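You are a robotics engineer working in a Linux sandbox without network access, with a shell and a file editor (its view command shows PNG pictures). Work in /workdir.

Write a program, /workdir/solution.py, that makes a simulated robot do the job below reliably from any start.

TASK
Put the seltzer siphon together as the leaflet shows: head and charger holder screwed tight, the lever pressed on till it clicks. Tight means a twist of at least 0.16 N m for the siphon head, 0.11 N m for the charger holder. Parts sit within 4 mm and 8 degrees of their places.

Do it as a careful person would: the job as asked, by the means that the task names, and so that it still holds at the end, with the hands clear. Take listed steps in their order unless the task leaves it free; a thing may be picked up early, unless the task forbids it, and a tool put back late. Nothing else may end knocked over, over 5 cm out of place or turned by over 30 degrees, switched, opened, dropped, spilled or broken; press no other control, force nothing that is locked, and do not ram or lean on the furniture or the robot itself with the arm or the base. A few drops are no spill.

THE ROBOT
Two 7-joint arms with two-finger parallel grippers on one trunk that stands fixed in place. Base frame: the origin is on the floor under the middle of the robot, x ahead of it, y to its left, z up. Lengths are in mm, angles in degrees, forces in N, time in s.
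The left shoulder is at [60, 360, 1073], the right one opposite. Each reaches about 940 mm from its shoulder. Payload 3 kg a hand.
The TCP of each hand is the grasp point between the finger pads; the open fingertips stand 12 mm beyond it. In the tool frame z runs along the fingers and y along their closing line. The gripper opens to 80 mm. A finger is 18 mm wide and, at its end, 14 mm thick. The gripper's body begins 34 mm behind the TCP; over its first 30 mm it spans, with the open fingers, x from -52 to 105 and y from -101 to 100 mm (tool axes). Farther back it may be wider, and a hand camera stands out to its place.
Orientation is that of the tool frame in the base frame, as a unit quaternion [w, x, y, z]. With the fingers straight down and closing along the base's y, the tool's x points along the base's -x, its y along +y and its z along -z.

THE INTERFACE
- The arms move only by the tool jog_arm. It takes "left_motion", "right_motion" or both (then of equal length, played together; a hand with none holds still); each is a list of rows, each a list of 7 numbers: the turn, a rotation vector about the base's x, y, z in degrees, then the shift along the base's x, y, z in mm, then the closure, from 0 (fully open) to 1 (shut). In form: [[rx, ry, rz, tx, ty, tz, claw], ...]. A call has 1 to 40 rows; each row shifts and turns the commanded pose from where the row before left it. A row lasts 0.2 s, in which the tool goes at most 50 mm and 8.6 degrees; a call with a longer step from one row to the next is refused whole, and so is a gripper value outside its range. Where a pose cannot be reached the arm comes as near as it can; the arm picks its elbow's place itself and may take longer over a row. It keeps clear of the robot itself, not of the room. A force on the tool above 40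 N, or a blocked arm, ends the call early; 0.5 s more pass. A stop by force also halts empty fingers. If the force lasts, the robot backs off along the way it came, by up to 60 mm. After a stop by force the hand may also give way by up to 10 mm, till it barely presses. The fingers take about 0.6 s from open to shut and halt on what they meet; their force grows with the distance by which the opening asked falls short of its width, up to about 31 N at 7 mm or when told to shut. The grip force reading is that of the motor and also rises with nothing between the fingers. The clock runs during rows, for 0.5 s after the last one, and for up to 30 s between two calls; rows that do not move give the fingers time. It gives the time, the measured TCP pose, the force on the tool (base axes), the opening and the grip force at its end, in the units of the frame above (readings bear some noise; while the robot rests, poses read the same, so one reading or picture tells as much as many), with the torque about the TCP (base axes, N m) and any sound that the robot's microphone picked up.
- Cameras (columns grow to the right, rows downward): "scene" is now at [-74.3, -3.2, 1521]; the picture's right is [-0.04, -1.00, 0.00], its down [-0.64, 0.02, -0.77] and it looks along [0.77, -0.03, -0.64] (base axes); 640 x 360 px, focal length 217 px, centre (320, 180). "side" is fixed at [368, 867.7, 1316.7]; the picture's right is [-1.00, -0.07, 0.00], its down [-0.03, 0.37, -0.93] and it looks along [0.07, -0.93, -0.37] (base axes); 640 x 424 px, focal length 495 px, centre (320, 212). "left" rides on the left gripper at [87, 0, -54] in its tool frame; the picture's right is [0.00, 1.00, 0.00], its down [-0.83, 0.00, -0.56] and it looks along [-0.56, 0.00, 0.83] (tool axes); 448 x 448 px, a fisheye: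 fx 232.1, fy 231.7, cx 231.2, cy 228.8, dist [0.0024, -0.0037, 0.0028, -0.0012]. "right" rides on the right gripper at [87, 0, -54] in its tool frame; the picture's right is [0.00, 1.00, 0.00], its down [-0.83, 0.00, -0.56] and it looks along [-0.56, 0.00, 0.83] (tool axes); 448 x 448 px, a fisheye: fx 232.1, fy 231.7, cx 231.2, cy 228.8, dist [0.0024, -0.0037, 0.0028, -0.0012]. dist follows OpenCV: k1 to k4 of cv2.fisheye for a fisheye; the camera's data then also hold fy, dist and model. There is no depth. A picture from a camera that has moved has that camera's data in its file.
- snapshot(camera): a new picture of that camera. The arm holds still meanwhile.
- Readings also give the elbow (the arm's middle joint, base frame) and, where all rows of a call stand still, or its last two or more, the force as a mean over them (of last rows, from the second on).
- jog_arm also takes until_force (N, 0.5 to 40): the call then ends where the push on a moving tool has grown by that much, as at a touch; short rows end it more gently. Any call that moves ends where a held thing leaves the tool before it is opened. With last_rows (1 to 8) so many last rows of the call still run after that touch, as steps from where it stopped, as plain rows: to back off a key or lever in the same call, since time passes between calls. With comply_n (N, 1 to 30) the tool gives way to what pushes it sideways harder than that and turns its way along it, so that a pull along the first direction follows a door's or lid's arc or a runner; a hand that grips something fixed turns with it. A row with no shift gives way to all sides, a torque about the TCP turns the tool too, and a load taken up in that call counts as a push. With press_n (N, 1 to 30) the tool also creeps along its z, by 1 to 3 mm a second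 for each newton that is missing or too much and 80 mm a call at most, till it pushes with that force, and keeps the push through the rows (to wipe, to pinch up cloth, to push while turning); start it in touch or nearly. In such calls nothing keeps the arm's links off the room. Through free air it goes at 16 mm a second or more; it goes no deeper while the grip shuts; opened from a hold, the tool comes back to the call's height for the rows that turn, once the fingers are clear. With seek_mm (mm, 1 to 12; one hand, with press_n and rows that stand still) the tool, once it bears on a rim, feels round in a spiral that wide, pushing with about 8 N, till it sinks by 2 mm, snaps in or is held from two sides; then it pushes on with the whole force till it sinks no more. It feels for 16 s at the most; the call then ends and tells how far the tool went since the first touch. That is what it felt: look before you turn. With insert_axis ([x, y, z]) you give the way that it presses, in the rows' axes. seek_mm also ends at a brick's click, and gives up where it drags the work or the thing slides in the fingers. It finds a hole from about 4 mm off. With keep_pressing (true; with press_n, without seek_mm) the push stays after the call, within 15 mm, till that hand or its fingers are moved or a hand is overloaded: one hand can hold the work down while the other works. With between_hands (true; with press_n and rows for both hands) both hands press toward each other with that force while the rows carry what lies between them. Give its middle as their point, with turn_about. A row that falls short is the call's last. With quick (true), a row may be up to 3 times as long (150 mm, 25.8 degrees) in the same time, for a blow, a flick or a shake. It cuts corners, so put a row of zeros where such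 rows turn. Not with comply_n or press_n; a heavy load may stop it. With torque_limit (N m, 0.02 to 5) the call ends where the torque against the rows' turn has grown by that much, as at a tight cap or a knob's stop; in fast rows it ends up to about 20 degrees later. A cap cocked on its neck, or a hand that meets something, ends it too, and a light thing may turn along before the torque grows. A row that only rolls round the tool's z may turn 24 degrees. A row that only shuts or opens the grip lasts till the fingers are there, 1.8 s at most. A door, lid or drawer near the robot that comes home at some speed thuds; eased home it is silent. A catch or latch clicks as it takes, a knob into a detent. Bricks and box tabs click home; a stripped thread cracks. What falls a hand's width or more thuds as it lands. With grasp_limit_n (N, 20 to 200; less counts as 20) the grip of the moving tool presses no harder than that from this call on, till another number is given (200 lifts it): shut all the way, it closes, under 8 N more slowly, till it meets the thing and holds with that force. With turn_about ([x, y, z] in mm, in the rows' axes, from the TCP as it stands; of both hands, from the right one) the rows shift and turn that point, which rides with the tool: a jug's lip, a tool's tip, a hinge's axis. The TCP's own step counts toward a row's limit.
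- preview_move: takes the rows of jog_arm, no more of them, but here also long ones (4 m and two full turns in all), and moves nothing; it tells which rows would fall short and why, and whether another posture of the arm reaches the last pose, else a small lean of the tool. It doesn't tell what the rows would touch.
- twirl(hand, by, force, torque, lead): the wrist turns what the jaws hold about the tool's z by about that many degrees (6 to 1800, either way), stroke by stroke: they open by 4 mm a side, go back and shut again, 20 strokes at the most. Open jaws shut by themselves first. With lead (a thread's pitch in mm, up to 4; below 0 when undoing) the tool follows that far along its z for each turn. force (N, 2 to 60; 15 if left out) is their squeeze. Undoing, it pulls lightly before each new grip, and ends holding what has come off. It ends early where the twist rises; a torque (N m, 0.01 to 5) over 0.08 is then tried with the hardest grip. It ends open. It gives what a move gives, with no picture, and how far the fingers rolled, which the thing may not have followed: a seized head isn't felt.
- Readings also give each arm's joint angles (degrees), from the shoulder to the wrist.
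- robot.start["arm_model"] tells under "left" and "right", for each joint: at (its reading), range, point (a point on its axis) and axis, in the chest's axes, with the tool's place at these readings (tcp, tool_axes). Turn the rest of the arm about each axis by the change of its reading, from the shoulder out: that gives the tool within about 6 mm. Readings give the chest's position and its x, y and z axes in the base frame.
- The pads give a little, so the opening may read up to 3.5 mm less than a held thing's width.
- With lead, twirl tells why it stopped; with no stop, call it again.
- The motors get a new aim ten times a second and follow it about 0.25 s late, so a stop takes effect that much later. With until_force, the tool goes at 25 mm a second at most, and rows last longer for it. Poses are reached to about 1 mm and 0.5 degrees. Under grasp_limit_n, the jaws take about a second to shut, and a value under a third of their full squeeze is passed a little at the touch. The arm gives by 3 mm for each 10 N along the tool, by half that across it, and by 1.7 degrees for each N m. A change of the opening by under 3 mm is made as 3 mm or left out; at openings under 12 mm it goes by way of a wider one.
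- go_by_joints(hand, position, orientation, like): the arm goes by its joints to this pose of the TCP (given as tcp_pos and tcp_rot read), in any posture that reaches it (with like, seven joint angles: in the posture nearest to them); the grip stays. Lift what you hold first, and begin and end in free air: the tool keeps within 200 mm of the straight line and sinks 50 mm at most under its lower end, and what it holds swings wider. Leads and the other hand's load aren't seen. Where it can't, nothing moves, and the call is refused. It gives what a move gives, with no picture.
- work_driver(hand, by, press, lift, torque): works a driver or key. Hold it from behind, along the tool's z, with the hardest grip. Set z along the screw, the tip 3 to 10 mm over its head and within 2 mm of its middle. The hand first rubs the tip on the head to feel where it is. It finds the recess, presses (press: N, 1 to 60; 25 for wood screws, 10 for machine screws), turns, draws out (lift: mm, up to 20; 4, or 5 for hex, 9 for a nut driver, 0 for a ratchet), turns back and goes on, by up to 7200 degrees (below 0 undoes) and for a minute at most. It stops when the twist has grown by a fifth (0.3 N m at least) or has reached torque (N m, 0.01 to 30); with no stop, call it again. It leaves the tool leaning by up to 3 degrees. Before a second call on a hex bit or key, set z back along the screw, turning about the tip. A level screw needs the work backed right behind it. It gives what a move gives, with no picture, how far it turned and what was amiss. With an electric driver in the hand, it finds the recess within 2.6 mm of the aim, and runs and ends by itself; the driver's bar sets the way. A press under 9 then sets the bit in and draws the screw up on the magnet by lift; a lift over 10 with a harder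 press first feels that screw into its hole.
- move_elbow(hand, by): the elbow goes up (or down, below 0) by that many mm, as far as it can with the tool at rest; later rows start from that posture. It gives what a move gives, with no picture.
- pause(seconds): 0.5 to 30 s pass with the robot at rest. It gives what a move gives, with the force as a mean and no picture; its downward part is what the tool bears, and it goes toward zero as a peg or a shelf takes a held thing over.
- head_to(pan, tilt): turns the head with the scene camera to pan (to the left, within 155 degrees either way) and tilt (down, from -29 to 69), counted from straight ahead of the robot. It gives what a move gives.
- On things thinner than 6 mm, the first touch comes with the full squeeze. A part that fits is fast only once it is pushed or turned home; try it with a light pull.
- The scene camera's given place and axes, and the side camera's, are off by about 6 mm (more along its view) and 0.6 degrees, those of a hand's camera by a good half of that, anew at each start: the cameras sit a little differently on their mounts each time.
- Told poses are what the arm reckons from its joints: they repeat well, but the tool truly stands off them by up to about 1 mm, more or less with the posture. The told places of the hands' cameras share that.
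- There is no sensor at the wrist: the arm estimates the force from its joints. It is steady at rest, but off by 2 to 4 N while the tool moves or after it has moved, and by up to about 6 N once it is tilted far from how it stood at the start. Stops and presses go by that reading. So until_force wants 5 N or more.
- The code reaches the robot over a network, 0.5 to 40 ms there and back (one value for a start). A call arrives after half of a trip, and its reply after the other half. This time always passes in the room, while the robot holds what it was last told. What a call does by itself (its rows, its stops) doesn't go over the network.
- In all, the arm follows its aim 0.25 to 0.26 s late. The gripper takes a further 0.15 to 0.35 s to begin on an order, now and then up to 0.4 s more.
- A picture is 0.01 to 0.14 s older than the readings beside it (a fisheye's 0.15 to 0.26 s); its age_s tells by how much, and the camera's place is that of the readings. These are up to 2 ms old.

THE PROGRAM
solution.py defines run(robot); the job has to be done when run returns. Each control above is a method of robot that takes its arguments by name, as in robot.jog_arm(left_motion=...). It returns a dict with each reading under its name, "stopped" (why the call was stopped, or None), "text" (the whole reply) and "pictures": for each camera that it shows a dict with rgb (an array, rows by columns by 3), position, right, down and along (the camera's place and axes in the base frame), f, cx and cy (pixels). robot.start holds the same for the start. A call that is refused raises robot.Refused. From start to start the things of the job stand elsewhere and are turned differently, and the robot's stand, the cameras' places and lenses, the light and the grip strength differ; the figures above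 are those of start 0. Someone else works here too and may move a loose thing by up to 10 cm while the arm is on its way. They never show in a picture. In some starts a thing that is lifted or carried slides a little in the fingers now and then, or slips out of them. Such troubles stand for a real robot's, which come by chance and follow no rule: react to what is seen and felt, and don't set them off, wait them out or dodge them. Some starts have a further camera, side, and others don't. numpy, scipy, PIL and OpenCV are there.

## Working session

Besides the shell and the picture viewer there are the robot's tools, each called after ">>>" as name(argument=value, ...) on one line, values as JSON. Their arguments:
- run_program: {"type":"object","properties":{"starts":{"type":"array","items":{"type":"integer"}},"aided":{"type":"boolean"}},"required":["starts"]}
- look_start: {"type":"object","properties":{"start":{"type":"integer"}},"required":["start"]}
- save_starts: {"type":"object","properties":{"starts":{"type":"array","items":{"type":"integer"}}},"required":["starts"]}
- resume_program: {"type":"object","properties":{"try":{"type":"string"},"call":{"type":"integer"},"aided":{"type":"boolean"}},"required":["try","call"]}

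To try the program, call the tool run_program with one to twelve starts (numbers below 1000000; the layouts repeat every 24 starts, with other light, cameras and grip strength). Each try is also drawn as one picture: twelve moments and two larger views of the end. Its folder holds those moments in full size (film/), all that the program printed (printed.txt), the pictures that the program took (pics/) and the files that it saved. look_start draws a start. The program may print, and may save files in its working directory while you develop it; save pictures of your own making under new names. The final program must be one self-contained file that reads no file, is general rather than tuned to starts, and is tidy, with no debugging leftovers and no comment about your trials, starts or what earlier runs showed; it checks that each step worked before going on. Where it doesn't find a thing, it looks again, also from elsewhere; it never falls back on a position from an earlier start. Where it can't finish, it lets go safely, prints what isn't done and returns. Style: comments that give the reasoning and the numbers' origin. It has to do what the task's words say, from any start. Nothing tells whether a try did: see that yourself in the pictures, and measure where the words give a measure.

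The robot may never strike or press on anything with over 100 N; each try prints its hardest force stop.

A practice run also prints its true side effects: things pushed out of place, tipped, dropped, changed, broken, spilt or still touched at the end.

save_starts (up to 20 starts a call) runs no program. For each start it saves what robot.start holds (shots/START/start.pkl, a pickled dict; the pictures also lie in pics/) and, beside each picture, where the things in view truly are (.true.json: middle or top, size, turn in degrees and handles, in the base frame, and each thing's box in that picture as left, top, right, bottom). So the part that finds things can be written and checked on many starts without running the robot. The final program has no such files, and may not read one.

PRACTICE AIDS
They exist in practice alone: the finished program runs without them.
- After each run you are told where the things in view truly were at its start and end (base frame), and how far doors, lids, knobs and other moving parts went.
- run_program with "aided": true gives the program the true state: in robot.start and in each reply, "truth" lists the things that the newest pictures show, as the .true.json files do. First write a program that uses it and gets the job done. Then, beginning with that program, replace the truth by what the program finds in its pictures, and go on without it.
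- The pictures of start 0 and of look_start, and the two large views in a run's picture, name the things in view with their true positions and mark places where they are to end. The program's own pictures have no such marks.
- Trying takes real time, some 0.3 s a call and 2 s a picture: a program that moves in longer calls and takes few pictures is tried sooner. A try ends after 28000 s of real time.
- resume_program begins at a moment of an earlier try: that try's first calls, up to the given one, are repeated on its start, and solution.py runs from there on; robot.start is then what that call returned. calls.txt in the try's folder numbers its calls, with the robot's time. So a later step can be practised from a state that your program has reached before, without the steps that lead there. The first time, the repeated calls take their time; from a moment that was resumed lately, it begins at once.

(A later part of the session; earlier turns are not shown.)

```bash
cd /workdir; sed -n 1,390p src/g_job.py
```

```text
# ---------------------------------------------------------------------------- handling the parts

class Grip(NamedTuple):
    """A way to take a part. Point and lines are in the part's own frame."""
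    point: tuple  # what comes between the pads
    depth: float  # how far that is beyond the TCP; the pads end at 12
    width: float  # what the opening then reads
    lines: tuple  # the directions in which the jaws may close
    tilts: tuple  # how far the hand may lean, about that direction
    spare: float = 22.0  # how much wider the jaws open
    final: bool = True  # whether it can put the part on, or only bring it within better reach

    @property
    def opening(self):
        return min(self.width + self.spare, 80)


def level(*yaws):
    return tuple(tuple(turn(z=yaw)[:3, 0]) for yaw in yaws)


AROUND = level(*range(0, 360, 15))
STEEP, LEANING = (0, 12, -12), (0, 12, -12, 24, -24, 35, -35)
SLANTED = LEANING + (45, -45, 55, -55)
# From the side, with 10 mm between camera and bench and between gripper and spout.
HOLD = Grip((0, 0, 99), 6, 61.4, AROUND, (75,))
# Each part is taken as deeply as its seat allows, so that it can slide a little and still be held.
GRIPS = {
    "bottle": [HOLD, Grip((0, 0, 168), 2, 34.7, AROUND, LEANING)],
    "sleeve": [Grip((0, 0, 40), 4, 25.3, AROUND, SLANTED, spare=26),  # under the flange
               Grip((0, 0, 11), 5, 25.3, AROUND, SLANTED, final=False)],
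    "seal": [Grip((0, 0, 2.5), 1, 31.9, AROUND, STEEP)],
    # By the stub, to push it home. The corners of leaning fingers have to clear the flange.
    "tube": [Grip((0, 0, 171), 6, 11.2, AROUND, STEEP),
             Grip((0, 0, 174), 6, 11.2, AROUND, SLANTED[len(STEEP):]),
             Grip((0, 0, 120), 6, 7.5, AROUND, STEEP, final=False)],
    "head": [Grip((0, 0, 29.5), 3, 45.9, level(43, 137, 223, 317), LEANING),  # past spout and socket
             Grip((0, 0, 8), 5, 47.8, AROUND, SLANTED, final=False),
             Grip((0, SOCKET, 34), 3, 23.8, level(0, 180), SLANTED, final=False),
             Grip((38, 0, 37), 4, 8.2, level(90, 270), SLANTED, final=False)],
    "lever": [Grip((0, 0, 8), 6, 18.3, level(90, 270), LEANING),
              Grip((-21, 0, 6), 8, 61.5, level(0, 180), SLANTED, spare=12, final=False)],
    "charger": [Grip((0, 0, 44), 3, 17.4, AROUND, SLANTED),
                Grip((0, 0, 33), 6, 17.4, AROUND, LEANING, spare=12, final=False)],
    "holder": [Grip((0, 0, 37), 3.5, 31.3, AROUND, SLANTED),
               Grip((0, 0, 30), 7, 31.3, AROUND, LEANING, spare=10, final=False),
               Grip((0, 0, 11), 5, 31.3, AROUND, SLANTED, spare=12, final=False),
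               # End to end, and off the axis, since a finger would fit into the bore.
               *(Grip((0, y, 28.5), 3.5, 57, ((0, 0, 1), (0, 0, -1)), LEANING, spare=12, final=False)
                 for y in (9, -9))],
}
FINAL_GRIPS = {name: [grip for grip in grips if grip.final] for name, grips in GRIPS.items()}
# For screwing the hand is upright, and on the holder the fingers go round above the lever.
SCREW_GRIPS = {"head": GRIPS["head"][0]._replace(tilts=(0,), point=(0, 0, 32)),
               "holder": GRIPS["holder"][0]._replace(tilts=(0,), point=(0, 0, 47))}


class Seat(NamedTuple):
    """Where and how a part goes on. Heights are counted from its place in the finished siphon."""
    base: str
    point: tuple  # that place, in the frame of the base
    stops: tuple  # the heights at which it is lined up, each 5 mm before a rim has to pass another
    push: float  # the force (N) with which it is set down
    let_go: float  # it has to get this low before the fingers open
    rest: float = 0.0  # where it then sits: on the start of its thread, if it has one
    rim: float = -np.inf  # the fingertips stop at this height, short of a rim below them


SEATS = {
    "sleeve": Seat("bottle", (0, 0, 123), (60,), 7, 45, rim=59),  # it slides the rest of the way
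    "seal": Seat("bottle", (0, 0, 182), (20,), 7, 19, rim=1),
    "tube": Seat("seal", (0, 0, -155), (165,), 30, 4),
    "head": Seat("bottle", (0, 0, 166), (44, 29), 7, 9, 6.4),
    "lever": Seat("head", (0, 0, 54), (15,), 32, 4),
    "charger": Seat("head", (0, SOCKET, 22), (33,), 7, 10),
    "holder": Seat("head", (0, SOCKET, 37), (55, 18), 7, 8, 4.3),
}
GIVE = 0.6  # mm by which the arm yields to each newton; to push, it aims that much deeper


class Plan(NamedTuple):
    cost: float = np.inf
    hand: str = None
    grip: Grip = None
    grasp: np.ndarray = None  # the tool's pose in the part's frame
    place: np.ndarray = None


COST = operator.attrgetter("cost")


def slant(tools):
    """The cost of leaning: a hand that points straight down is the most exact."""
    tilt = np.degrees(np.arccos(np.clip(-tools[..., 2, 2], -1, 1)))
    return (tilt / 30) ** 2 + (np.maximum(tilt - 60, 0) / 5) ** 2


def stretch(points):
    """The cost of working over these points. Straight down, a hand gets 770 mm from its shoulder."""
    far = np.max([length((points - SHOULDERS[hand])[:, :2]) for hand in HANDS], 0)
    return (np.maximum(far - 690, 0) / 30) ** 2


def tip_height(tool, opening):
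    corners = [(x, side * (opening / 2 + 12), 12) for x in (9, -9) for side in (1, -1)]
    return carried(tool, corners)[:, 2].min()


def grasps(grip, pose):
    """The tool poses that take a part, which has this pose, with this grip."""
    lines, tools = np.array(grip.lines) @ pose[:3, :3].T, []
    if grip.lines is AROUND and 10 < lean(pose) < 170:
        lines = np.outer((1, -1), np.cross(pose[:3, 2], UP))
    for line, tilt in itertools.product(lines, grip.tilts):
        slope = math.degrees(math.atan2(line[2], length(line[:2])))
        if abs(slope) < 22:
            tool = (shift(*carried(pose, grip.point)) @ turn(z=heading(line) - 90) @ turn(x=slope)
                    @ turn(y=180 - tilt) @ shift(z=-grip.depth))
            tools.append(shift(z=max(TABLE + 2 - tip_height(tool, grip.opening), 0)) @ tool)
    return np.reshape(tools, (-1, 4, 4))


def approach(grip, tools):
    """From where the hand comes to a grasp: from above the low things, or from the side."""
    if grip is HOLD:
        return -60 * unit(tools[..., :3, 2] * (1, 1, 0))
    return np.maximum(TABLE + 90 - tools[..., 2, 3:], 45) * UP


def hover(name):
    """How high a thing is carried over the bench. If the bottle slips, it has to land upright."""
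    return 8 if name == "bottle" else 15


def all_round(pose, step=20):
    """The pose, turned to all sides about the vertical through its origin."""
    there = shift(*pose[:3, 3])
    return np.array([there @ turn(z=yaw) @ inverse(there) @ pose for yaw in range(0, 360, step)])


def tipped(name, rest, pose):
    """A way to rest, tipped toward the pose. Let go like that, the part ends the turn by itself.

    Head and lever right themselves from 36 degrees, and return to a side from 30.
    """
    axis = unit(np.cross(rest[:3, :3] @ pose[2, :3], UP))
    return grounded(name, turn(*(30 if lean(rest) < 1 else 20) * axis) @ rest)


class Handling(Bench):
    """Takes parts up and sets them down."""

    def __init__(self, robot):
        super().__init__(robot)
        # For each hand: the move that gets it clear of what it is at, and how it grips.
        self.retreats, self.grips = dict.fromkeys(HANDS), dict.fromkeys(HANDS, HOLD)
        self.mishaps = []  # the grips and tool poses of grasps that didn't work out

    def group(self, name):
        return self.siphon if name == "bottle" else [self.things[name]]

    def supports(self, body):
        return [other for other in self.standing(body) if other.covers(body.middle)]

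    @contextlib.contextmanager
    def without(self, bodies):
        """For planning with things that will be elsewhere by then."""
        known = self.things
        self.things = {name: body for name, body in known.items() if body not in bodies}
        yield
        self.things = known

    def picks(self, group, grips):
        """The ways to take the group by its first body, the best one first."""
        pose, picks = group[0].pose, []
        for hand, grip in itertools.product(HANDS, grips):
            tools = grasps(grip, pose)
            costs = slant(tools) + self.rate(hand, tools, grip.opening,
                                             group + self.supports(group[0]), approach(grip, tools))
            for failed in (tool for its, tool in self.mishaps if its is grip and len(tools)):
                costs += (8 * ramp(length(turn_between(failed, tools)), 50, 0)
                          + 4 * (abs(tools[:, 2, 2] - failed[2, 2]) < 0.01))
            picks += [Plan(cost, hand, grip, inverse(pose) @ tool)
                      for cost, tool in zip(costs, tools) if cost < np.inf]
        return sorted(picks, key=COST)

    def plan(self, name, pose, grips, places, lift, aim=(), extra=0.0):
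        """The best way to take a part from the pose to one of the places, coming from above."""
        group, best, tried = self.group(name), Plan(), set()
        there = [Body(body.shape, pose @ inverse(group[0].pose) @ body.pose) for body in group]
        extra = extra + length(turn_between(pose, places)) / 150  # turning it takes time
        # Where any turn of the part's axis will do, grasps that differ by such a turn end alike.
        telling = 2 if len(places) > 1 and max(map(lean, places)) < 1 else slice(3)
        with self.without(group):
            for pick in self.picks(there, grips):
                kind = (pick.hand, pick.grip, *pick.grasp[telling, :3].round(2).flat)
                if kind not in tried and not self.held(pick.hand):
                    tried.add(kind)
                    best = min(best, self.placing(pick, places, lift, aim, extra, best.cost), key=COST)
        return best

    def placing(self, pick, places, lift, aim=(), extra=0.0, to_beat=np.inf):
        """The plan, carried on to the best of the places."""
        tools = places @ pick.grasp
        # With its camera toward its own shoulder the wrist has the most room to turn.
        outward = unit((tools[:, :3, 3] - SHOULDERS[pick.hand]) * (1, 1, 0))
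        costs = pick.cost + extra + slant(tools) + (1 + (tools[:, :3, 0] * outward).sum(1)) / 2
        costs[(costs >= min(to_beat, BARRED)) | (abs(tools[:, 2, 1]) > 0.5)] = np.inf
        open_ = np.isfinite(costs)
        costs[open_] += self.rate(pick.hand, tools[open_], pick.grip.opening, aim, lift * UP)
        return pick._replace(cost=costs.min(), place=places[costs.argmin()])

    def close_on(self, name, hand, grip, grasp):
        """Brings the hand to the grasp and shuts it."""
        body = self.things[name]
        aim = [body, *self.supports(body), *(self.siphon if name in self.built else ())]
        self.grips[hand], self.closure[hand] = grip, 1 - grip.opening / 80
        back = shift(*approach(grip, body.pose @ grasp))
        self.travel(hand, back @ body.pose @ grasp, aim, rest=2)
        self.confirm(name, hand)
        self.retreats[hand] = back
        self.slide(hand, back @ body.pose @ grasp)

        def require(condition, trouble):
            if not condition:
                self.mishaps.append((grip, body.pose @ grasp))
                raise Trouble(trouble)

        require(not self.slide(hand, body.pose @ grasp, 5, until_force=10, rest=1),
                f"the hand met something on its way to the {name}")
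        if name not in self.built:
            self.confirm(name, hand)  # a loose part may be moved up to the last moment
        self.slide(hand, body.pose @ grasp)
        require(self.short_of(hand, body.pose @ grasp) < 3, f"the hand can't get to the {name}")
        self.grip(hand, 0)
        require(abs(self.opening(hand) - grip.width) < 2.8,
                f"the fingers didn't close on the {name} as they should")

    def take(self, name, plan):
        self.close_on(name, plan.hand, plan.grip, plan.grasp)
        change = inverse(self.things[name].pose @ plan.grasp)
        for body in self.group(name):
            body.pose, body.hand = change @ body.pose, plan.hand

    def has_hold(self, hand):
        """Fingers that have lost their part are shut, or on their way there with no force."""
        return bool(self.held(hand)) and self.opening(hand) > 3 and self.now[hand + "_grip_force"] > 5

    def check_hold(self, hand):
        if not self.has_hold(hand):
            raise Trouble("the part has slipped out of the fingers")

    def lift(self, name, plan):
        """Takes the part and lifts it clear of what it stood in or on."""
        body = self.things[name]
        top = cloud(self.supports(body))[:, 2].max(initial=TABLE) if name != "bottle" else TABLE
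        height = top - cloud([body])[:, 2].min() + hover(name)
        self.take(name, plan)
        if self.rise(plan.hand, height, 10):
            raise Trouble(f"the {name} didn't come up")
        self.retreats[plan.hand] = None
        self.check_hold(plan.hand)

    def carry(self, name, place):
        """Takes a thing to this place at 150 mm a second; the tall bottle goes half as fast."""
        body = self.things[name]
        self.travel(body.hand, place @ inverse(body.pose), step=15 if name == "bottle" else 30)
        self.check_hold(body.hand)

    def let_go(self, hand):
        """Opens the hand and draws it back. What it had stays where it is."""
        for body in self.held(hand):
            body.pose, body.hand = self.pose(hand) @ body.pose, None
        if self.closure[hand] == 1:
            self.grip(hand, max(self.grips[hand].opening, self.opening(hand) + 10))
        self.draw_back(hand)

    def draw_back(self, hand):
        back, self.retreats[hand] = self.retreats[hand], None
        if back is not None and self.slide(hand, back @ self.pose(hand), 12, rest=1):
            raise Trouble(f"the {hand} hand is caught")

    def sink(self, hand, by, force):
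        """Straight down, ever more slowly, till the force is met. Tells whether it was."""
        shares = 1 - np.linspace(1, 0, min(math.ceil(by / 1.5), 40) + 1)[1:] ** 1.5
        return self.jog(hand, [shift(z=-by * share) @ self.pose(hand) for share in shares],
                        until_force=force)

    def set_down(self, name, plan):
        """Sets what the hand has down on the bench."""
        hand, body = plan.hand, self.things[name]
        goal = plan.place @ inverse(body.pose)
        self.carry(name, shift(z=hover(name)) @ plan.place)
        self.retreats[hand] = shift(*approach(plan.grip, goal))
        if not self.sink(hand, hover(name) + 10, 7):
            raise Trouble(f"the {name} found nothing to stand on")
        self.let_go(hand)
        if self.rest_on_bench(name) > 10 and name in self.survey([name]):
            raise Trouble(f"the {name} has rolled away")

    def rest_on_bench(self, name):
        """Takes a thing to have settled into the nearest of its ways to rest. Returns by how much."""
        pose = self.things[name].pose
        rest = max(RESTS[name], key=lambda each: each[2, :3] @ pose[2, :3])
        rest = turn(z=turn_between(rest, pose)[2]) @ rest
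        change = shift(*(pose - rest)[:2, 3]) @ rest @ inverse(pose)
        for body in self.group(name):
            body.pose = change @ body.pose
        return lean(change)

    def spots(self, name, room):
        """Points of the bench, first the part's own, and their costs.

        The best ones have this much room around them and lie near to both arms.
        """
        points = np.mgrid[self.edge + 60:800:20, -300:301:20, TABLE:TABLE + 1].reshape(3, -1).T
        points = np.vstack([(*self.things[name].pose[:2, 3], TABLE), points])
        costs = stretch(points) + ramp(points[:, 0] - self.edge, 120, 60)
        for body in self.standing(*self.group(name)):
            apart = cdist(points[:, :2], cloud([body])[:300, :2]).min(1)
            costs += (np.maximum(room - apart, 0) / 35) ** 2
            costs[1:][apart[1:] < 50] = np.inf
        apart = cdist(points[:, :2], self.strangers[:, :2]).min(1, initial=np.inf)
        return points, costs + (np.maximum(80 - apart, 0) / 15) ** 2

    def lay_bys(self, name):
        """The best spot to lay a thing down and two others, each turned to all sides."""
        points, costs = (each[1:] for each in self.spots(name, 170))
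        for _ in range(3):
            point = points[costs.argmin()]
            costs[length(points - point) < 120] = np.inf
            yield all_round(shift(*point[:2]), 45)

    def detour(self, name, seats, lift):
        """A plan to lay a part where, and turned so that, it can well be taken to be put on."""
        pose, best = self.things[name].pose, Plan()
        for spot in self.lay_bys(name):
            places, costs = [], []
            for rest in RESTS[name]:
                # Where that takes more than one move, the first is to get it nearer to upright,
                # or else to turn another side of it toward the hands.
                onward = 36 + lean(rest) / 5 - length(turn_between(pose, spot @ rest)) / 30
                if lean(rest) < 91:
                    onward = np.minimum(onward, [
                        self.plan(name, place, FINAL_GRIPS[name], seats, lift, self.siphon).cost
                        for place in spot @ rest])
                places += [*spot @ rest, *spot @ tipped(name, rest, pose)]
                costs += [*onward, *onward + 6]
            best = min(best, self.plan(name, pose, GRIPS[name], np.array(places), 15, extra=costs),
                       key=COST)
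            if best.cost < 20:
                break
        return best

    def holding(self, name):
        """The start of a plan for a thing that a hand has already."""
        body = self.things[name]
        return Plan(0, body.hand, self.grips[body.hand], inverse(body.pose))

    def put_aside(self, name):
        plan = min((self.placing(self.holding(name), spot @ rest, 15)
                    for spot in self.lay_bys(name) for rest in RESTS[name]), key=COST)
        if plan.cost == np.inf:
            raise Trouble(f"there is no room to lay the {name} down")
        self.set_down(name, plan)


# ---------------------------------------------------------------------------- the job

THREAD = 720.0  # both threads take two turns
TIGHT = 0.26  # N m: the larger of the twists asked for, and 0.1 for the reading's error
# Where a part is tried when it lands on a rim. The fits leave about 1 mm of play.
PECKS = [(0, 0), *1.6 * np.array(level(0, 120, 240, 60, 180, 300))[:, :2]]


def stroke_poses(name, hand, pose):
    """The tool's poses along the clockwise stroke that suits the wrist's span best."""
    tools = grasps(SCREW_GRIPS[name], pose)
    middle = heading(pose[:3, 3] - SHOULDERS[hand]) - 45 * SIDE[hand]
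    first = tools[abs(spots_of(tools, hand)[:, 3] - middle - 95).argmin()]
    return np.array([first @ turn(z=by) for by in np.linspace(0, 190, 7)])


class Job(Handling):
    def __init__(self, robot):
        super().__init__(robot)
        self.turned, self.vain_searches = {"head": 0.0, "holder": 0.0}, 0

    def hold_for(self, name, place):
```

```bash
cd /workdir; sed -n 390,760p src/g_job.py
```

```text
    def hold_for(self, name, place):
        """The best way to hold the bottle at this place while the other hand screws the part."""
        seat, best = place @ inverse(self.things["bottle"].pose) @ self.seat(name), Plan()
        with self.without(self.siphon):
            holds = self.picks([Body(SHAPES["bottle"], place)], [HOLD])
        for hold in holds:
            if hold.cost < best.cost:
                arm, tool = self.arms[hold.hand], place @ hold.grasp
                holding = arm.balls(arm.reach(tool[None])[0][0], tool, HOLD.width)
                arm = self.arms[OTHER[hold.hand]]
                tools = stroke_poses(name, arm.hand, seat)
                tools = np.concatenate([tools, shift(z=45) @ tools])
                joints, cost = arm.reach(tools)
                cost += jostling(arm.balls(joints, tools, SCREW_GRIPS[name].opening), holding)
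                if hold.cost + cost.max() < min(best.cost, BARRED):
                    best = hold._replace(cost=hold.cost + cost.max())
        return best

    def blocking(self, name, points):
        """What it costs to take a part while the siphon stands at each of the points."""
        radius = 60 if SEATS[name].base == "head" else 31  # with the spout, or the bottle alone
        least = np.full(len(points), 30.0)
        with self.without(self.siphon):
            picks = self.picks([self.things[name]], GRIPS[name])
        for hand, grip in {(pick.hand, pick.grip) for pick in picks}:
            own = [pick for pick in picks if (pick.hand, pick.grip) == (hand, grip)]
            tools = self.things[name].pose @ np.array([pick.grasp for pick in own])
            arm = self.arms[hand]
            for pick, balls in zip(own, arm.balls(arm.reach(tools)[0], tools, grip.opening)):
                balls = balls[balls[:, 2] - balls[:, 3] < TABLE + 260]
                room = (cdist(points[:, :2], balls[:, :2]) - balls[:, 3]).min(1) - radius
                least = np.minimum(least, pick.cost + crowding(room) + 2 * (not grip.final))
        return least

    def make_room(self, name, staying=0.0):
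        """Moves the bottle, if need be, to where both hands can work on it and round it."""
        bottle = self.things[name]
        points, costs = self.spots(name, 100)
        costs += sum(self.blocking(part, points) for part in SEATS
                     if self.things.get(part) in self.standing(*self.siphon))
        costs[0] += staying
        costs[1:] += 3 + length(points[1:] - points[0]) / 200
        chosen = np.argsort(costs)[:12]
        places = np.array([shift(*points[n] - points[0]) @ bottle.pose for n in chosen])
        screwed = "holder" if "holder" in self.built else "head"
        costs = costs[chosen] + [self.hold_for(screwed, place).cost / 2 for place in places]
        if chosen[costs.argmin()] != 0:
            grips = GRIPS[name][:2 if len(self.built) == 1 else 1]  # the neck is free only at first
            turns = 1 if screwed == "holder" else 8  # the holder stands off the bottle's axis
            places = np.concatenate([all_round(place, 360 // turns) for place in places])
            plan = self.plan(name, bottle.pose, grips, places, 15, extra=np.repeat(costs, turns))
            if plan.cost == np.inf:
                raise Trouble("the bottle can't be brought to a free place")
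            self.lift(name, plan)
            self.set_down(name, plan)
            self.confirm(name, plan.hand)
            self.park(plan.hand)

    def seat(self, name, pose=None):
        """The part's place on the siphon. All but the lever keep the turn that they come with."""
        place = self.things[SEATS[name].base].pose @ shift(*SEATS[name].point)
        if name == "lever" or pose is None:
            return place
        return shift(*place[:3, 3]) @ turn(z=heading(pose[:3, 0]))

    def fetch(self, name):
        """Gets the part into a hand and over its seat. Returns that hand."""
        lift = SEATS[name].stops[0] + 20
        for moves_left in (3, 2, 1, 0):
            body, seats = self.things[name], all_round(self.seat(name), 360 if name == "lever" else 20)
            plan = (self.placing(self.holding(name), seats, lift, self.siphon) if body.hand else
                    self.plan(name, body.pose, FINAL_GRIPS[name], seats, lift, self.siphon))
            if body.hand or plan.cost < 12 or not moves_left:
                break
            detour = self.detour(name, seats, lift)
            if detour.cost + 3 >= plan.cost:
                break
            self.lift(name, detour)
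            self.set_down(name, detour)
            self.park(detour.hand)
        if plan.cost == np.inf:
            if body.hand:
                self.put_aside(name)
            raise Trouble(f"no hand can put the {name} on")
        if not body.hand:
            self.lift(name, plan)
        self.carry(name, shift(z=lift) @ plan.place)
        return plan.hand

    def height(self, name):
        """How far the part is above its seat."""
        body = self.things[name]
        pose = self.pose(body.hand) @ body.pose if body.hand else body.pose
        return pose[2, 3] - self.seat(name)[2, 3]

    def line_up(self, name, hand, within, aside=(0, 0)):
        """Looks and corrects till the part hangs straight over its seat."""
        body = self.things[name]
        for looks in range(5):
            self.check_hold(hand)
            self.sight(hand, body)
            pose = self.pose(hand) @ body.pose
            goal = shift(*aside, self.height(name)) @ self.seat(name, pose)
            if self.slide(hand, goal @ inverse(body.pose), 5, 2):
                break
            if length(goal[:3, 3] - pose[:3, 3]) < within + 0.3 * looks:
                return
        raise Trouble(f"the {name} can't be lined up")

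    def insert(self, name, hand):
        """Lines the part up and lowers it to its seat."""
        seat = SEATS[name]
        for stop in seat.stops:
            self.line_up(name, hand, 5)
            if self.rise(hand, stop - self.height(name), 4, until_force=8, rest=2):
                raise Trouble(f"the {name} met something above its seat")
        for aside in PECKS:
            self.line_up(name, hand, 1, aside)
            room = tip_height(self.pose(hand), self.opening(hand)) - self.seat(name)[2, 3] - seat.rim
            self.sink(hand, np.clip(room, 1, self.height(name) + GIVE * seat.push + 3), seat.push)
            if self.is_down(name, hand):
                return
            self.rise(hand, seat.stops[-1] - self.height(name), 8, rest=2)
        raise Trouble(f"the {name} doesn't go down to its seat")

    def is_down(self, name, hand):
        """Whether the part in the hand has got far enough to be let go."""
        body = self.things[name]
        if name != "lever" or self.clicked:
            return self.height(name) < SEATS[name].let_go
        # The pads have slipped: the catch is stiffer than their hold, or the pin has been missed.
        self.sight(hand, body)
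        off = (self.pose(hand) @ body.pose - self.seat(name))[:3, 3]
        return length(off[:2]) < 2 and off[2] < 7.5  # the pin stands 9.5 mm high

    def bring(self, name):
        """Takes the part to its seat and lets go of it. Returns the hand, which is above it."""
        hand, body, stop = self.fetch(name), self.things[name], SEATS[name].stops[0]
        self.watch(OTHER[hand], self.seat(name)[:3, 3] + stop * UP, self.height(name))
        above, self.heard = self.pose(hand), ""
        try:
            self.insert(name, hand)
        finally:
            self.retreats[hand] = shift(z=(above - self.pose(hand))[2, 3])
        self.retreats[hand] = shift(*-50 * self.pose(hand)[:3, 2])
        self.let_go(hand)
        body.pose = shift(z=SEATS[name].rest) @ self.seat(name, body.pose)
        return hand

    def press_lever(self, hand):
        """Presses on the hub with the shut fingertips, harder than the pads could hold it."""
        lever, aim = self.things["lever"], [self.things["lever"], *self.siphon]
        tools = all_round(tool_pose(carried(lever.pose, lever.shape.top + (15 + 12) * UP)))
        costs = self.rate(hand, tools, 0, aim) + length(turn_between(self.pose(hand), tools)) / 90
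        self.closure[hand] = 1.0
        self.travel(hand, tools[costs.argmin()], aim, rest=2)
        self.retreats[hand] = shift(z=45)
        self.sink(hand, 15 + GIVE * 33 + 3, 33)
        self.draw_back(hand)
        self.grip(hand, 80)

    def centre_seal(self):
        """Squares the seal with the sleeve's flange, which is as wide, by closing on both."""
        for _ in range(3):
            off = (self.things["seal"].pose - self.seat("seal"))[:3, 3]
            if length(off) < 2:  # the play that it has in the head
                return
            way = heading(off) - heading(self.things["bottle"].pose[:3, 0])
            self.park_both()
            picks = self.picks(self.siphon, [Grip((0, 0, 184), 8, 33, level(way, way + 180), (0,), 40)])
            for _, hand, grip, grasp, _ in picks[:1]:
                self.close_on("bottle", hand, grip, grasp)
                self.let_go(hand)
                self.watch(OTHER[hand], self.seat("seal")[:3, 3])
                self.sits("seal", self.sight(hand))
        raise Trouble("the seal doesn't come to the middle")

    def sits(self, name, pictures, height=0.0):
        """Whether the pictures show the part on its seat, at this height.

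        A fit holds a part more exactly than a picture tells, so it is then taken to be right
        there. Only the seal lies loose, and may be off to a side.
        """
        body, others, point = self.things[name], self.standing(), SHAPES[name].top
        spread = [11, 11, 1] if name == "seal" else [2, 2, 4]
        search(pictures, lambda _: [body], Play([body], spread + [0, 0, 0]), others, 1500)
        fit(pictures, [body], [Play([body], [2, 2, 2, 1, 1, 3], shift(*carried(body.pose, point)))],
            others, (3, 2))
        if agreement(pictures, body, others) < STILL_THERE:
            if name not in self.built:
                del self.things[name]
            raise Trouble(f"the {name} isn't to be seen on the siphon")
        due = shift(z=height) @ self.seat(name, body.pose)
        if name == "seal":
            due[:2, 3] = body.pose[:2, 3]
        x, y, z = carried(body.pose, point) - carried(due, point)
        if math.hypot(x, y, max(z, 0)) > 3.8 or length(turn_between(due, body.pose)) > 7:
            return False
        body.pose = due
        return True

    def view(self, name):
        """Pictures of the part's seat from two sides."""
        for hand in HANDS:
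            self.watch(hand, carried(self.seat(name), SHAPES[name].top))
        return self.sight("left")

    def put(self, name):
        body, rest, hand = self.things[name], SEATS[name].rest, "left"
        # After a trouble the part may be there already. A lever that has clicked has to stay,
        # since a pull on it would lift the siphon.
        caught = name == "lever" and self.clicked
        if not (self.on_siphon(name) and (self.sits(name, self.view(name), rest) or caught)):
            self.park_both()
            hand = self.bring(name)
        if name == "lever" and not self.clicked:
            self.press_lever(hand)
        if not self.sits(name, self.sight(hand), rest):
            raise Trouble(f"the {name} doesn't sit in its place")
        if name == "lever" and not self.clicked:
            raise Trouble("the lever didn't click")
        if name == "seal":
            self.centre_seal()
        self.built.append(name)
        for hidden in {"head": ("sleeve", "seal", "tube"), "holder": ("charger",)}.get(name, ()):
            del self.things[hidden]

    @property
    def clicked(self):
        return "snap" in self.heard or "click" in self.heard

    def screw(self, name):
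        """One hand holds the bottle and the other turns the part, stroke by stroke."""
        bottle = self.things["bottle"]
        if self.hold_for(name, bottle.pose).cost == np.inf:
            self.make_room("bottle", staying=np.inf)
        hold = self.hold_for(name, bottle.pose)
        if hold.cost == np.inf:
            raise Trouble("the bottle can't be held where it stands")
        self.close_on("bottle", hold.hand, HOLD, hold.grasp)
        if not any(self.stroke(name, OTHER[hold.hand]) for _ in range(7)):
            raise Trouble(f"the {name} doesn't get tight")
        self.park(OTHER[hold.hand])
        self.let_go(hold.hand)

    def twist(self, hand):
        """The twist between the two hands, counted against clockwise turning."""
        return (self.now[hand + "_moment"][2] - self.now[OTHER[hand] + "_moment"][2]) / 2

    def roll(self, name, hand, by, step, **options):
        """Turns the gripped part clockwise, by step a row. Returns why it stopped."""
        before, body = self.pose(hand), self.things[name]
        stopped = self.slide(hand, before @ turn(z=by), swing=step, **options)
        done = -turn_between(before, self.pose(hand))[2]
        self.turned[name] += done
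        lead = min(done / THREAD * SEATS[name].rest, self.height(name))
        body.pose = body.pose @ turn(z=-done) @ shift(z=-lead)
        return stopped

    def stroke(self, name, hand):
        """Grips the part, turns it by 190 degrees at most and lets go. Tells whether it's tight."""
        grip, pose = SCREW_GRIPS[name], self.things[name].pose
        self.close_on(name, hand, grip, inverse(pose) @ stroke_poses(name, hand, pose)[0])
        idle = borne = self.twist(hand)
        for _ in range(2):
            # The stop comes 0.25 s late, so the end of the thread is met slowly.
            step = 6 if self.turned[name] + 95 < THREAD - 45 else 2.4
            if self.roll(name, hand, 95, step, press_n=4, torque_limit=0.42):
                for _ in range(6):  # a stop takes the load off, and may be the reading's noise
                    self.roll(name, hand, 1.5, 1, rest=2)
                    borne = self.twist(hand)
                    if borne - idle > TIGHT + 0.1:
                        break
                break
        if borne == idle:
            self.rise(hand, 2)  # takes the push off, or the hand would drop as it opens
        self.grip(hand, grip.opening)
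        # The reading's error depends on the posture, so the twist is what goes on letting go.
        tight = min(borne - idle, borne - self.twist(hand)) > TIGHT
        self.draw_back(hand)
        return tight

    def check(self, name):
        """Looks the siphon over from two sides: nothing may stand proud or askew."""
        pictures = self.view(name)
        for part in self.built[1:]:
            if part in self.things and not self.sits(part, pictures):
                raise Trouble(f"the {part} doesn't sit in its place")

    def free_hands(self, name):
        """Draws both hands back, the upper one first. One that carries a part keeps it."""
        for hand in sorted(HANDS, key=lambda each: -self.pose(each)[2, 3]):
            load = [each for each in ("bottle", name) if self.things.get(each) in self.held(hand)]
            if self.has_hold(hand):
                self.draw_back(hand)
                if "bottle" in load:
                    self.put_aside("bottle")
            else:
                self.retreats[hand] = (shift(*approach(self.grips[hand], self.pose(hand)))
                                       if load and self.retreats[hand] is None
                                       else self.retreats[hand])
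                self.let_go(hand)
                if "bottle" in load:
                    self.rest_on_bench("bottle")
                elif load:
                    del self.things[name]
        self.park_both()

    def recover(self, name):
        """Gets the hands clear and looks at the bench anew."""
        self.free_hands(name)
        missing = self.survey([name] if self.calibrated else LANDMARKS + LOOSE)
        self.vain_searches += name in missing
        if "bottle" in missing:
            raise Trouble("the bottle is nowhere to be seen")
        if name in missing:
            # From above, a part that has fallen into its seat is hard to tell.
            self.things[name] = Body(SHAPES[name], shift(z=SEATS[name].rest) @ self.seat(name))
        elif name != "bottle" and not self.on_siphon(name):
            self.make_room("bottle", staying=-6)

    def attempt(self, step, name):
        """Tries a step up to seven times, with a new look after each trouble."""
        self.vain_searches = 0
        for tries in range(7):
            try:
                if tries or name not in self.things:
                    self.recover(name)
                self.park_both()
                step(self, name)
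                return True
            except (Trouble, self.robot.Refused) as trouble:
                print(f"{name}: {trouble}")
            if self.vain_searches > 1 and name not in self.things:
                break
        return False

    def leave(self, name):
        """Lays down what a hand still has and takes both hands away."""
        try:
            self.free_hands(name)
            if name in self.things and self.things[name].hand:
                self.put_aside(name)
                self.park_both()
        except (Trouble, self.robot.Refused) as trouble:
            print(f"The hands aren't clear: {trouble}")


STEPS = {
    "stand the body in the clear": (Job.make_room, "bottle"),
    "put the sleeve in": (Job.put, "sleeve"),
    "lay the seal on": (Job.put, "seal"),
    "push the riser tube in": (Job.put, "tube"),
    "set the head on": (Job.put, "head"),
    "screw the head tight": (Job.screw, "head"),
    "press the lever on": (Job.put, "lever"),
    "put the charger in": (Job.put, "charger"),
    "set the holder on": (Job.put, "holder"),
    "screw the holder tight": (Job.screw, "holder"),
    "see that all sits in its place": (Job.check, "lever"),
}


def run(robot):
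    job, to_do = Job(robot), list(STEPS)
    while to_do and job.attempt(*STEPS[to_do[0]]):
        to_do.pop(0)
    job.leave(STEPS[to_do[0]][1] if to_do else "bottle")
    print("Not done: " + "; ".join(to_do) if to_do else "The siphon is put together.")
```

```bash
cd /workdir; ls runs/036_start105 | head -20; ls runs/036_start105 | wc -l; sed -n 100,120p runs/036_start105/log.txt | cut -c1-260; cat dev/wrap.py; cat dev/state.py
```

```text
calls.txt
film
film.png
k001.pkl
k002.pkl
k003.pkl
k004.pkl
k005.pkl
k006.pkl
k007.pkl
k008.pkl
k009.pkl
k010.pkl
k011.pkl
k012.pkl
k013.pkl
k014.pkl
k015.pkl
k016.pkl
k017.pkl
87


# ======================= development logging (not part of the final program)
import pickle, sys, time, traceback
np.set_printoptions(precision=1, suppress=True, linewidth=200)
_NAMES = {'siphon body': 'bottle', 'neck sleeve': 'sleeve', 'red seal': 'seal', 'riser tube': 'tube', 'siphon head': 'head', 'siphon lever': 'lever', 'soda charger': 'charger', 'charger holder': 'holder'}
_S = {'n': 0, 'truth': {}, 'job': None, 'calls': 0, 'scores': [], 'log': None}
def _log(*a):
    if _S['log'] is None: _S['log'] = open('log.txt', 'w')
    j = _S['job']
    print('c%d t%.0f' % (_S['calls'], j.now['time'] if j else 0), *a, file=_S['log'], flush=True)
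class _Robot:
    def __init__(s, r): s.r = r; s.start = r.start; s.Refused = r.Refused
    def __getattr__(s, k):
        def call(**kw):
            if _S['calls'] > 900: raise RuntimeError('dev cap')
            r = getattr(s.r, k)(**kw); _S['calls'] += 1
            if 'time' in r: print(_S['calls'], k, *['%s %s' % (n, r[n]) for n in r if n[:4] in ('left', 'righ', 'time', 'hear')], file=_S.setdefault('reads', open('reads.txt', 'a')), flush=True)
            t = r.get('truth') or []
            if k == 'snapshot':
                for x in (t.get('things', []) if isinstance(t, dict) else t):
                    if x['name'] in _NAMES: _S['truth'][_NAMES[x['name']]] = x
            if r.get('stopped') or r.get('heard') or 'short' in r.get('text', ''):
                h = 'left' if 'left_motion' in kw else 'right'
                _log('   !', h[0], str(r.get('stopped'))[:110], r.get('heard') or '', 'F', r.get(h + '_contact_force'), [l[:150] for l in r['text'].split('\n') if 'short' in l] or '')
            return r
        return call
def _err(job, name):
    t = _S['truth'].get(name); b = job.things.get(name)
    if b is None: return name + ' unknown'
    pose = job.pose(b.hand) @ b.pose if b.hand else b.pose
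    if not t: return '%s@%s' % (name, pose[:3, 3])
    c = {'head': (19, 14, 32.3), 'lever': (-21.5, 0, 8.5)}.get(name, (0, 0, b.shape.middle[2]))
    s = '%s err%s' % (name, carried(pose, c) - t['centre'])
    if name in ('head', 'lever'): s += ' dyaw %.1f' % wrapped(heading(pose[:3, 0]) - t['yaw'])
    if t['tilt'] or lean(pose) > .7: s += ' lean %.1f/%s' % (lean(pose), t['tilt'])
    return s
def _patch(cls, k, after):
    f = getattr(cls, k)
    def g(self, *a, **kw):
        _S['job'] = self; _S['scores'] = []; r = None
        try:
            r = f(self, *a, **kw); return r
        finally:
            try: after(self, r, *a, **kw)
            except Exception as e: _log('LOGERR', k, repr(e)[:80])
    setattr(cls, k, g)
_agreement = agreement; _LENIENT = False
def agreement(*a, **k):
    v = _agreement(*a, **k); _S['scores'].append(round(float(v), 2))
    if _LENIENT and a[0] and {sys._getframe(1).f_code.co_name, sys._getframe(2).f_code.co_name} & {'confirm', 'sight', 'inspect'}:
        t = _S['truth'].get(next(k for k in SHAPES if SHAPES[k] is a[1].shape))
        if t and length(carried(a[0][0].pose_of(a[1]), a[1].shape.middle) - t['centre']) < 7: return 1.0
    return v
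_look0 = Rig.look
def _look(self, *hands):
    _S['truth'] = {}
    P = _look0(self, *hands); _S['n'] += 1
    pickle.dump({'pics': [(p.hand, p.data) for p in P], 'tools': {h: b.pose for h, b in P[0].tools.items()}, 'open': {h: self.opening(h) for h in HANDS},
                 'mounts': {h: m.pose for h, m in self.mounts.items()}, 'things': {k: (b.pose, b.hand) for k, b in self.things.items()}, 'built': list(self.built),
                 'truth': dict(_S['truth']), 'by': sys._getframe(1).f_code.co_name, 'strangers': self.strangers.astype(np.int16), 'edge': self.edge, 'greys': dict(self.greys), 'told': self.told_mounts, 'turned': dict(self.turned), 'now': {k: v for k, v in self.now.items() if k not in ('pictures', 'truth')}}, open('k%03d.pkl' % _S['n'], 'wb'))
    return P
Rig.look = _look
def _name(job, body): return next(k for k, b in job.things.items() if b is body)
def _six(T): return np.r_[T[:3, 3], turn_between(np.eye(4), T)]
_patch(Bench, 'survey', lambda s, r, *a: _log('survey k%d missing' % _S['n'], r, 'edge', s.edge, 'strangers', len(s.strangers), '; '.join(_err(s, k) for k in s.things)))
_patch(Bench, 'confirm', lambda s, r, n, h, *a, **k: _log(' confirm k%d' % _S['n'], h[0], _err(s, n), _S['scores']))
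_patch(Bench, 'sight', lambda s, r, h, b=None: _log(' sight k%d' % _S['n'], _err(s, 'head' if 'head' in s.built else 'bottle'), '|', (_err(s, _name(s, b)) + ' slid %s' % _six(_S['grasp'] @ b.pose) if 'grasp' in _S else '') if b else '', _S['scores']))
_fit = fit
def fit(pictures, bodies, *a, **k):
    _fit(pictures, bodies, *a, **k)
    if bodies: _S['fitted'] = bodies[0].pose
_patch(Job, 'sits', lambda s, r, n, *a: _log(' inspect', _err(s, n), r, 'off', carried(_S['fitted'], SHAPES[n].top) - carried(s.seat(n), SHAPES[n].top), 'turn %.1f' % length(turn_between(_S['fitted'], s.seat(n, _S['fitted']))), _S['scores']))
def _took(s, r, n, p):
    _S['grasp'] = p.grasp; _log('take', n, p.hand, 'cost %.1f' % p.cost, 'at', spots_of(s.pose(p.hand), p.hand)[0], 'op', s.opening(p.hand), s.now[p.hand + '_grip_force'])
_patch(Handling, 'take', _took)
_patch(Handling, 'sink', lambda s, r, h, *a, **k: _log(' sank', [round(s.height(k), 1) for k in SEATS if k in s.things and s.things[k].hand == h and SEATS[k].base in s.built], 'at', spots_of(s.pose(h), h)[0], 'op', s.opening(h)))
_patch(Job, 'stroke', lambda s, r, n, h, *a: _log(' stroke', n, 'turned %.0f' % s.turned[n], 'tight', r, 'z %.1f' % s.pose(h)[2, 3], _S.pop('tw', '')))
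_patch(Job, 'twist', lambda s, r, h: _S.setdefault('tw', []).append(round(r, 2)))
_run = run
def print(*a, file=None, _p=print, **k):
    _p(*a, file=file, **k)
    if file is None: _log('PRINT', *a)
def run(robot):
    t = time.time()
    try: _run(_Robot(robot))
    except Exception: print('CRASH', traceback.format_exc()[-150:]); _log(traceback.format_exc())
    _log('final', {k: (t['centre'], t['yaw'], t['tilt']) for k, t in _S['truth'].items()})
    _log('end; real %.0f cpu %.0f' % (time.time() - t, time.process_time()))
# a Job in the state of a run at call c with things from look k (no robot)
from vt import *
import re,ast
def reading(run,c):
    d=sorted(glob.glob('/workdir/runs/'+run+'*'),key=len)[0]; last=None
    for l in open(d+'/reads.txt'):
        if int(l.split()[0])<=c: last=l
    r={}
    for h in HANDS:
        for k in ('tcp_pos','tcp_rot','joint angles','moment'): r[h+'_'+k]=ast.literal_eval(re.findall(h+'_'+k+r' (\[[^\]]*\])',last)[0])
        r[h+'_opening']=float(re.findall(h+r'_opening ([-\d.]+)',last)[0])
    return r
class Fake:
    class Refused(Exception): pass
    def __init__(s): s.start=pickle.load(open('/workdir/shots/0/start.pkl','rb'))
def state(run,k,c):
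    run=run.replace('s','_start'); J=Job(Fake()); J.pics,J.things,d=loadk(run,k)
    J.now=reading(run,c); J.built=d['built']; J.edge=d['edge']; J.strangers=d['strangers'].astype(float); J.d=d
    J.closure={h:1-J.opening(h)/80 for h in HANDS}; J.look=lambda *h: J.pics
    for P in J.pics: J.mounts[P.hand]=P.mount
    return J
```

```bash
cd /workdir; grep -n "" runs/036_start105/log.txt | sed -n 14,42p | cut -c1-230; for c in 113 114 115; do grep "^$c " runs/036_start105/reads.txt | grep -o "right_tcp_pos.*right_joint" ; done
```

```text
14:c58 t115  inspect sleeve err[1.  0.5 0.5] True off [-0.3 -0.7 -0.9] turn 0.7 [0.93]
15:c63 t127  confirm k16 r seal err[-1.7  1.8  0.5] [0.96]
16:c66 t132  confirm k17 r seal err[-1.   2.1  0.5] [0.99]
17:c68 t134 take seal right cost 0.1 at [684.4  72.8 754.5   5.4  -0.1   0.2] op 31.9 36.1
18:c70 t135    ! r stopped in row 10 (right hand): the held thing left the tool; the commanded pose is now the measured one thud F [1.4, -0.8, 0.8] 
19:c70 t138 PRINT seal: the right hand didn't arrive: stopped in row 10 (right hand): the held thing left the tool; the commanded pose is now the measured one
20:c95 t186 survey k25 missing [] edge 538.0 strangers 17966 bottle err[-0.4  2.1 -0.2]; rack@[874.3 139.4 730. ]; peg@[684.4  71.5 730. ]; tube err[ 0.3  0.5 -0.2]; sleeve err[-0.4  2.1  0.5]; head err[0.8 1.  0.3] dyaw 0.3; hold
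21:c97 t198  confirm k26 r bottle err[-0.8  1.4 -0.2] [0.65]
22:c101 t204 take bottle right cost 58.5 at [597.2 153.9 831.   90.4  -0.  -75.2] op 61.6 36.0
23:c104 t206    ! r stopped in row 6 (right hand): the force on the tool changed by as much as was asked; the commanded pose now l  F [0.0, -1.8, -3.4] 
24:c104 t208  sank [np.float64(853.8)] at [598.1 193.7 831.2  90.6   0.  -75. ] op 61.6
25:c107 t211  confirm k27 r bottle err[-1.7  0.7 -0.2] [0.7]
26:c110 t221  confirm k28 r seal err[-0.   1.   0.5] [0.99]
27:c113 t226  confirm k29 r seal err[0.3 0.3 0.5] [0.99]
28:c115 t228 take seal right cost 0.7 at [661.3 125.1 745.5 120.1  -0.1 -11.8] op 27.7 35.4
29:c115 t228 PRINT seal: the fingers didn't close on the seal as they should
30:c139 t276 survey k37 missing [] edge 538.0 strangers 18140 bottle err[-0.8  2.3 -0.2]; rack@[874.2 140.  730. ]; peg@[684.4  71.5 730. ]; tube err[ 0.3  1.1 -0.2]; sleeve err[-0.8  3.3  0.5]; head err[0.8 1.3 0.3] dyaw 0.3; hol
31:c141 t289  confirm k38 r seal err[-1.   1.9  0.5] [0.97]
32:c144 t293  confirm k39 r seal err[-1.2  1.9  0.5] [0.97]
33:c146 t296 take seal right cost 3.7 at [657.8 129.6 744.5  -0.2   0.2   0. ] op 27.7 36.1
34:c146 t296 PRINT seal: the fingers didn't close on the seal as they should
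35:c171 t344 survey k47 missing [] edge 538.0 strangers 17999 bottle err[-0.6  2.5 -0.2]; rack@[874.7 140.1 730. ]; peg@[684.4  71.5 730. ]; tube err[ 0.8  1.  -0.2]; sleeve err[-0.6  3.5  0.5]; head err[1.3 1.3 0.3] dyaw 0.1; hol
36:c173 t357  confirm k48 l seal err[0.4 1.5 0.5] [0.99]
37:c176 t361  confirm k49 l seal err[0.1 1.5 0.5] [0.97]
38:c178 t364 take seal left cost 8.3 at [659.5 129.1 746.  -90.6  -0.5  11.9] op 27.7 36.2
39:c178 t364 PRINT seal: the fingers didn't close on the seal as they should
40:c202 t412 survey k57 missing [] edge 538.0 strangers 17881 bottle err[-0.7  2.  -0.2]; rack@[874.2 139.6 730. ]; peg@[684.4  71.5 730. ]; tube err[ 0.2  0.7 -0.2]; sleeve err[-0.7  3.   0.5]; head err[0.9 1.1 0.3] dyaw 0.2; hol
41:c204 t429  confirm k58 r seal err[1.  1.3 0.5] [0.98]
42:c207 t434  confirm k59 r seal err[0.4 1.  0.5] [0.98]
right_tcp_pos [661.6, 123.8, 745.5] right_tcp_rot [-0.052, 0.862, -0.497, -0.089] right_contact_force [0.4, 0.6, -0.1] right_moment [-0.1, 0.04, 0.09] right_opening 53.6 right_grip_force 0.1 right_joint
right_tcp_pos [661.2, 123.9, 745.5] right_tcp_rot [-0.052, 0.862, -0.497, -0.089] right_contact_force [-0.1, 0.4, -0.2] right_mean force [0.04, 0.55, -0.08] right_moment [-0.1, -0.07, 0.01] right_opening 27.7 right_grip_force 35.4 right_joint
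```

```bash
cd /workdir; for d in runs/036_start* runs/035_start*; do echo -n "$d: "; grep -A9 "take seal" $d/log.txt | grep -E "take seal|sank" | grep -o "op [0-9.]*\( [0-9.]*\)\?" | head -4 | tr '\n' ';'; echo; done
```

```text
runs/036_start105: op 31.9 36.1;op 61.6;op 27.7 35.4;op 27.7 36.1;
runs/036_start114: op 31.9 37.0;op 31.9;
runs/036_start120: op 32.0 29.0;op 32.0;
runs/036_start121: op 31.2 31.0;op 31.2;
runs/036_start122: op 31.3 30.1;op 31.3;
runs/036_start123: op 31.8 34.8;op 31.8;
runs/036_start124: op 31.6 29.6;op 31.6;
runs/036_start125: op 31.6 30.8;op 31.6;
runs/036_start126: op 32.0 43.1;op 32.0;
runs/036_start19: op 32.1 28.2;op 32.1;
runs/035_start105: op 31.9 36.2;op 31.2;
runs/035_start109: op 31.6 28.8;op 31.6;
runs/035_start110: op 31.7 39.9;op 31.0;
runs/035_start111: op 31.2 43.7;op 31.2;
runs/035_start114: op 31.3 37.3;op 31.3;
runs/035_start117: op 31.2 39.4;op 31.2;op 31.1 39.2;op 31.1;
runs/035_start14: op 32.0 27.7;op 31.9;
runs/035_start15: op 31.8 33.9;op 31.8;
```

```bash
cd /workdir; grep -n "survey" runs/036_start123/log.txt | sed -n 2,3p | cut -c1-600; cat dev/par.sh; cat dev/t29.py
```

```text
55:c247 t469 survey k54 missing [] edge 538.0 strangers 15305 bottle err[ 1.6  1.7 -0.2]; rack@[797.  127.4 730. ]; peg@[632.2  -3.9 730. ]; head err[1.2 1.6 0.3] dyaw -1.7; holder err[ 1.5 -0.5 -0.4] lean 90.0/90; charger err[ 0.9 -1.   0.4]; lever err[ 1.8 -0.5  0.4] dyaw -0.4 lean 96.0/90
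57:c290 t565 survey k70 missing [] edge 538.0 strangers 15411 bottle err[ 1.4  1.3 -0.2]; rack@[796.9 127.  730. ]; peg@[632.2  -3.9 730. ]; head err[1.  1.3 0.3] dyaw -1.9; holder err[ 1.4 -1.  -0.4] lean 90.0/90; charger err[ 1.  -1.4  0.4]; lever err[ 1.8 -1.1  0.4] dyaw -0.3 lean 96.0/90
#!/bin/bash
cd /workdir/dev; export OMP_NUM_THREADS=1 OPENBLAS_NUM_THREADS=1
python3 $1 0 ${@:2} > /tmp/a.txt 2>&1 & python3 $1 1 ${@:2} > /tmp/b.txt 2>&1; wait; cat /tmp/a.txt /tmp/b.txt
# offline planning for fallen parts
from t12 import *
rng=np.random.default_rng(1)
todo=[(name,n) for name in SEATS for n in range(len(RESTS[name])) if (not sys.argv[2:] or name in sys.argv[2:])]
for name,n in todo[int(sys.argv[1])::2]:
  rest=RESTS[name][n]; res=[]; t=time.time()
  for trial in range(3):
    J=fakejob([3,5,12][trial]); out=[]
    for p in SEATS:
        if p==name: break
        J.things[p].pose=J.seat(p); J.built.append(p)
    body=J.things[name]
    while True:
        body.pose=shift(rng.uniform(590,820),rng.uniform(-300,130))@turn(z=rng.uniform(0,360))@rest
        if cdist(cloud([body])[:200,:2],cloud(J.standing(body))[::3,:2]).min()>35: break
    l=SEATS[name].stops[0]+20; seats=all_round(J.seat(name),360 if name=='lever' else 20)
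    for left in (3,2,1,0):
        p=J.plan(name,body.pose,FINAL_GRIPS[name],seats,l,J.siphon)
        if p.cost<12 or not left: break
        d=J.detour(name,seats,l)
        if d.cost+3>=p.cost: break
        out.append('%s g%d->%.0f'%(say(d,body.pose),GRIPS[name].index(d.grip),lean(d.place))); body.pose=d.place; J.rest_on_bench(name)
    out.append(say(p,body.pose)+('' if p.grip is None else ' g%d put/%s'%(GRIPS[name].index(p.grip),say(p,p.place).split('/')[1])))
    res.append(', '.join(out))
  print(name,'%.0f'%lean(rest),'%ds'%(time.time()-t),' | '.join(res),flush=True)
```

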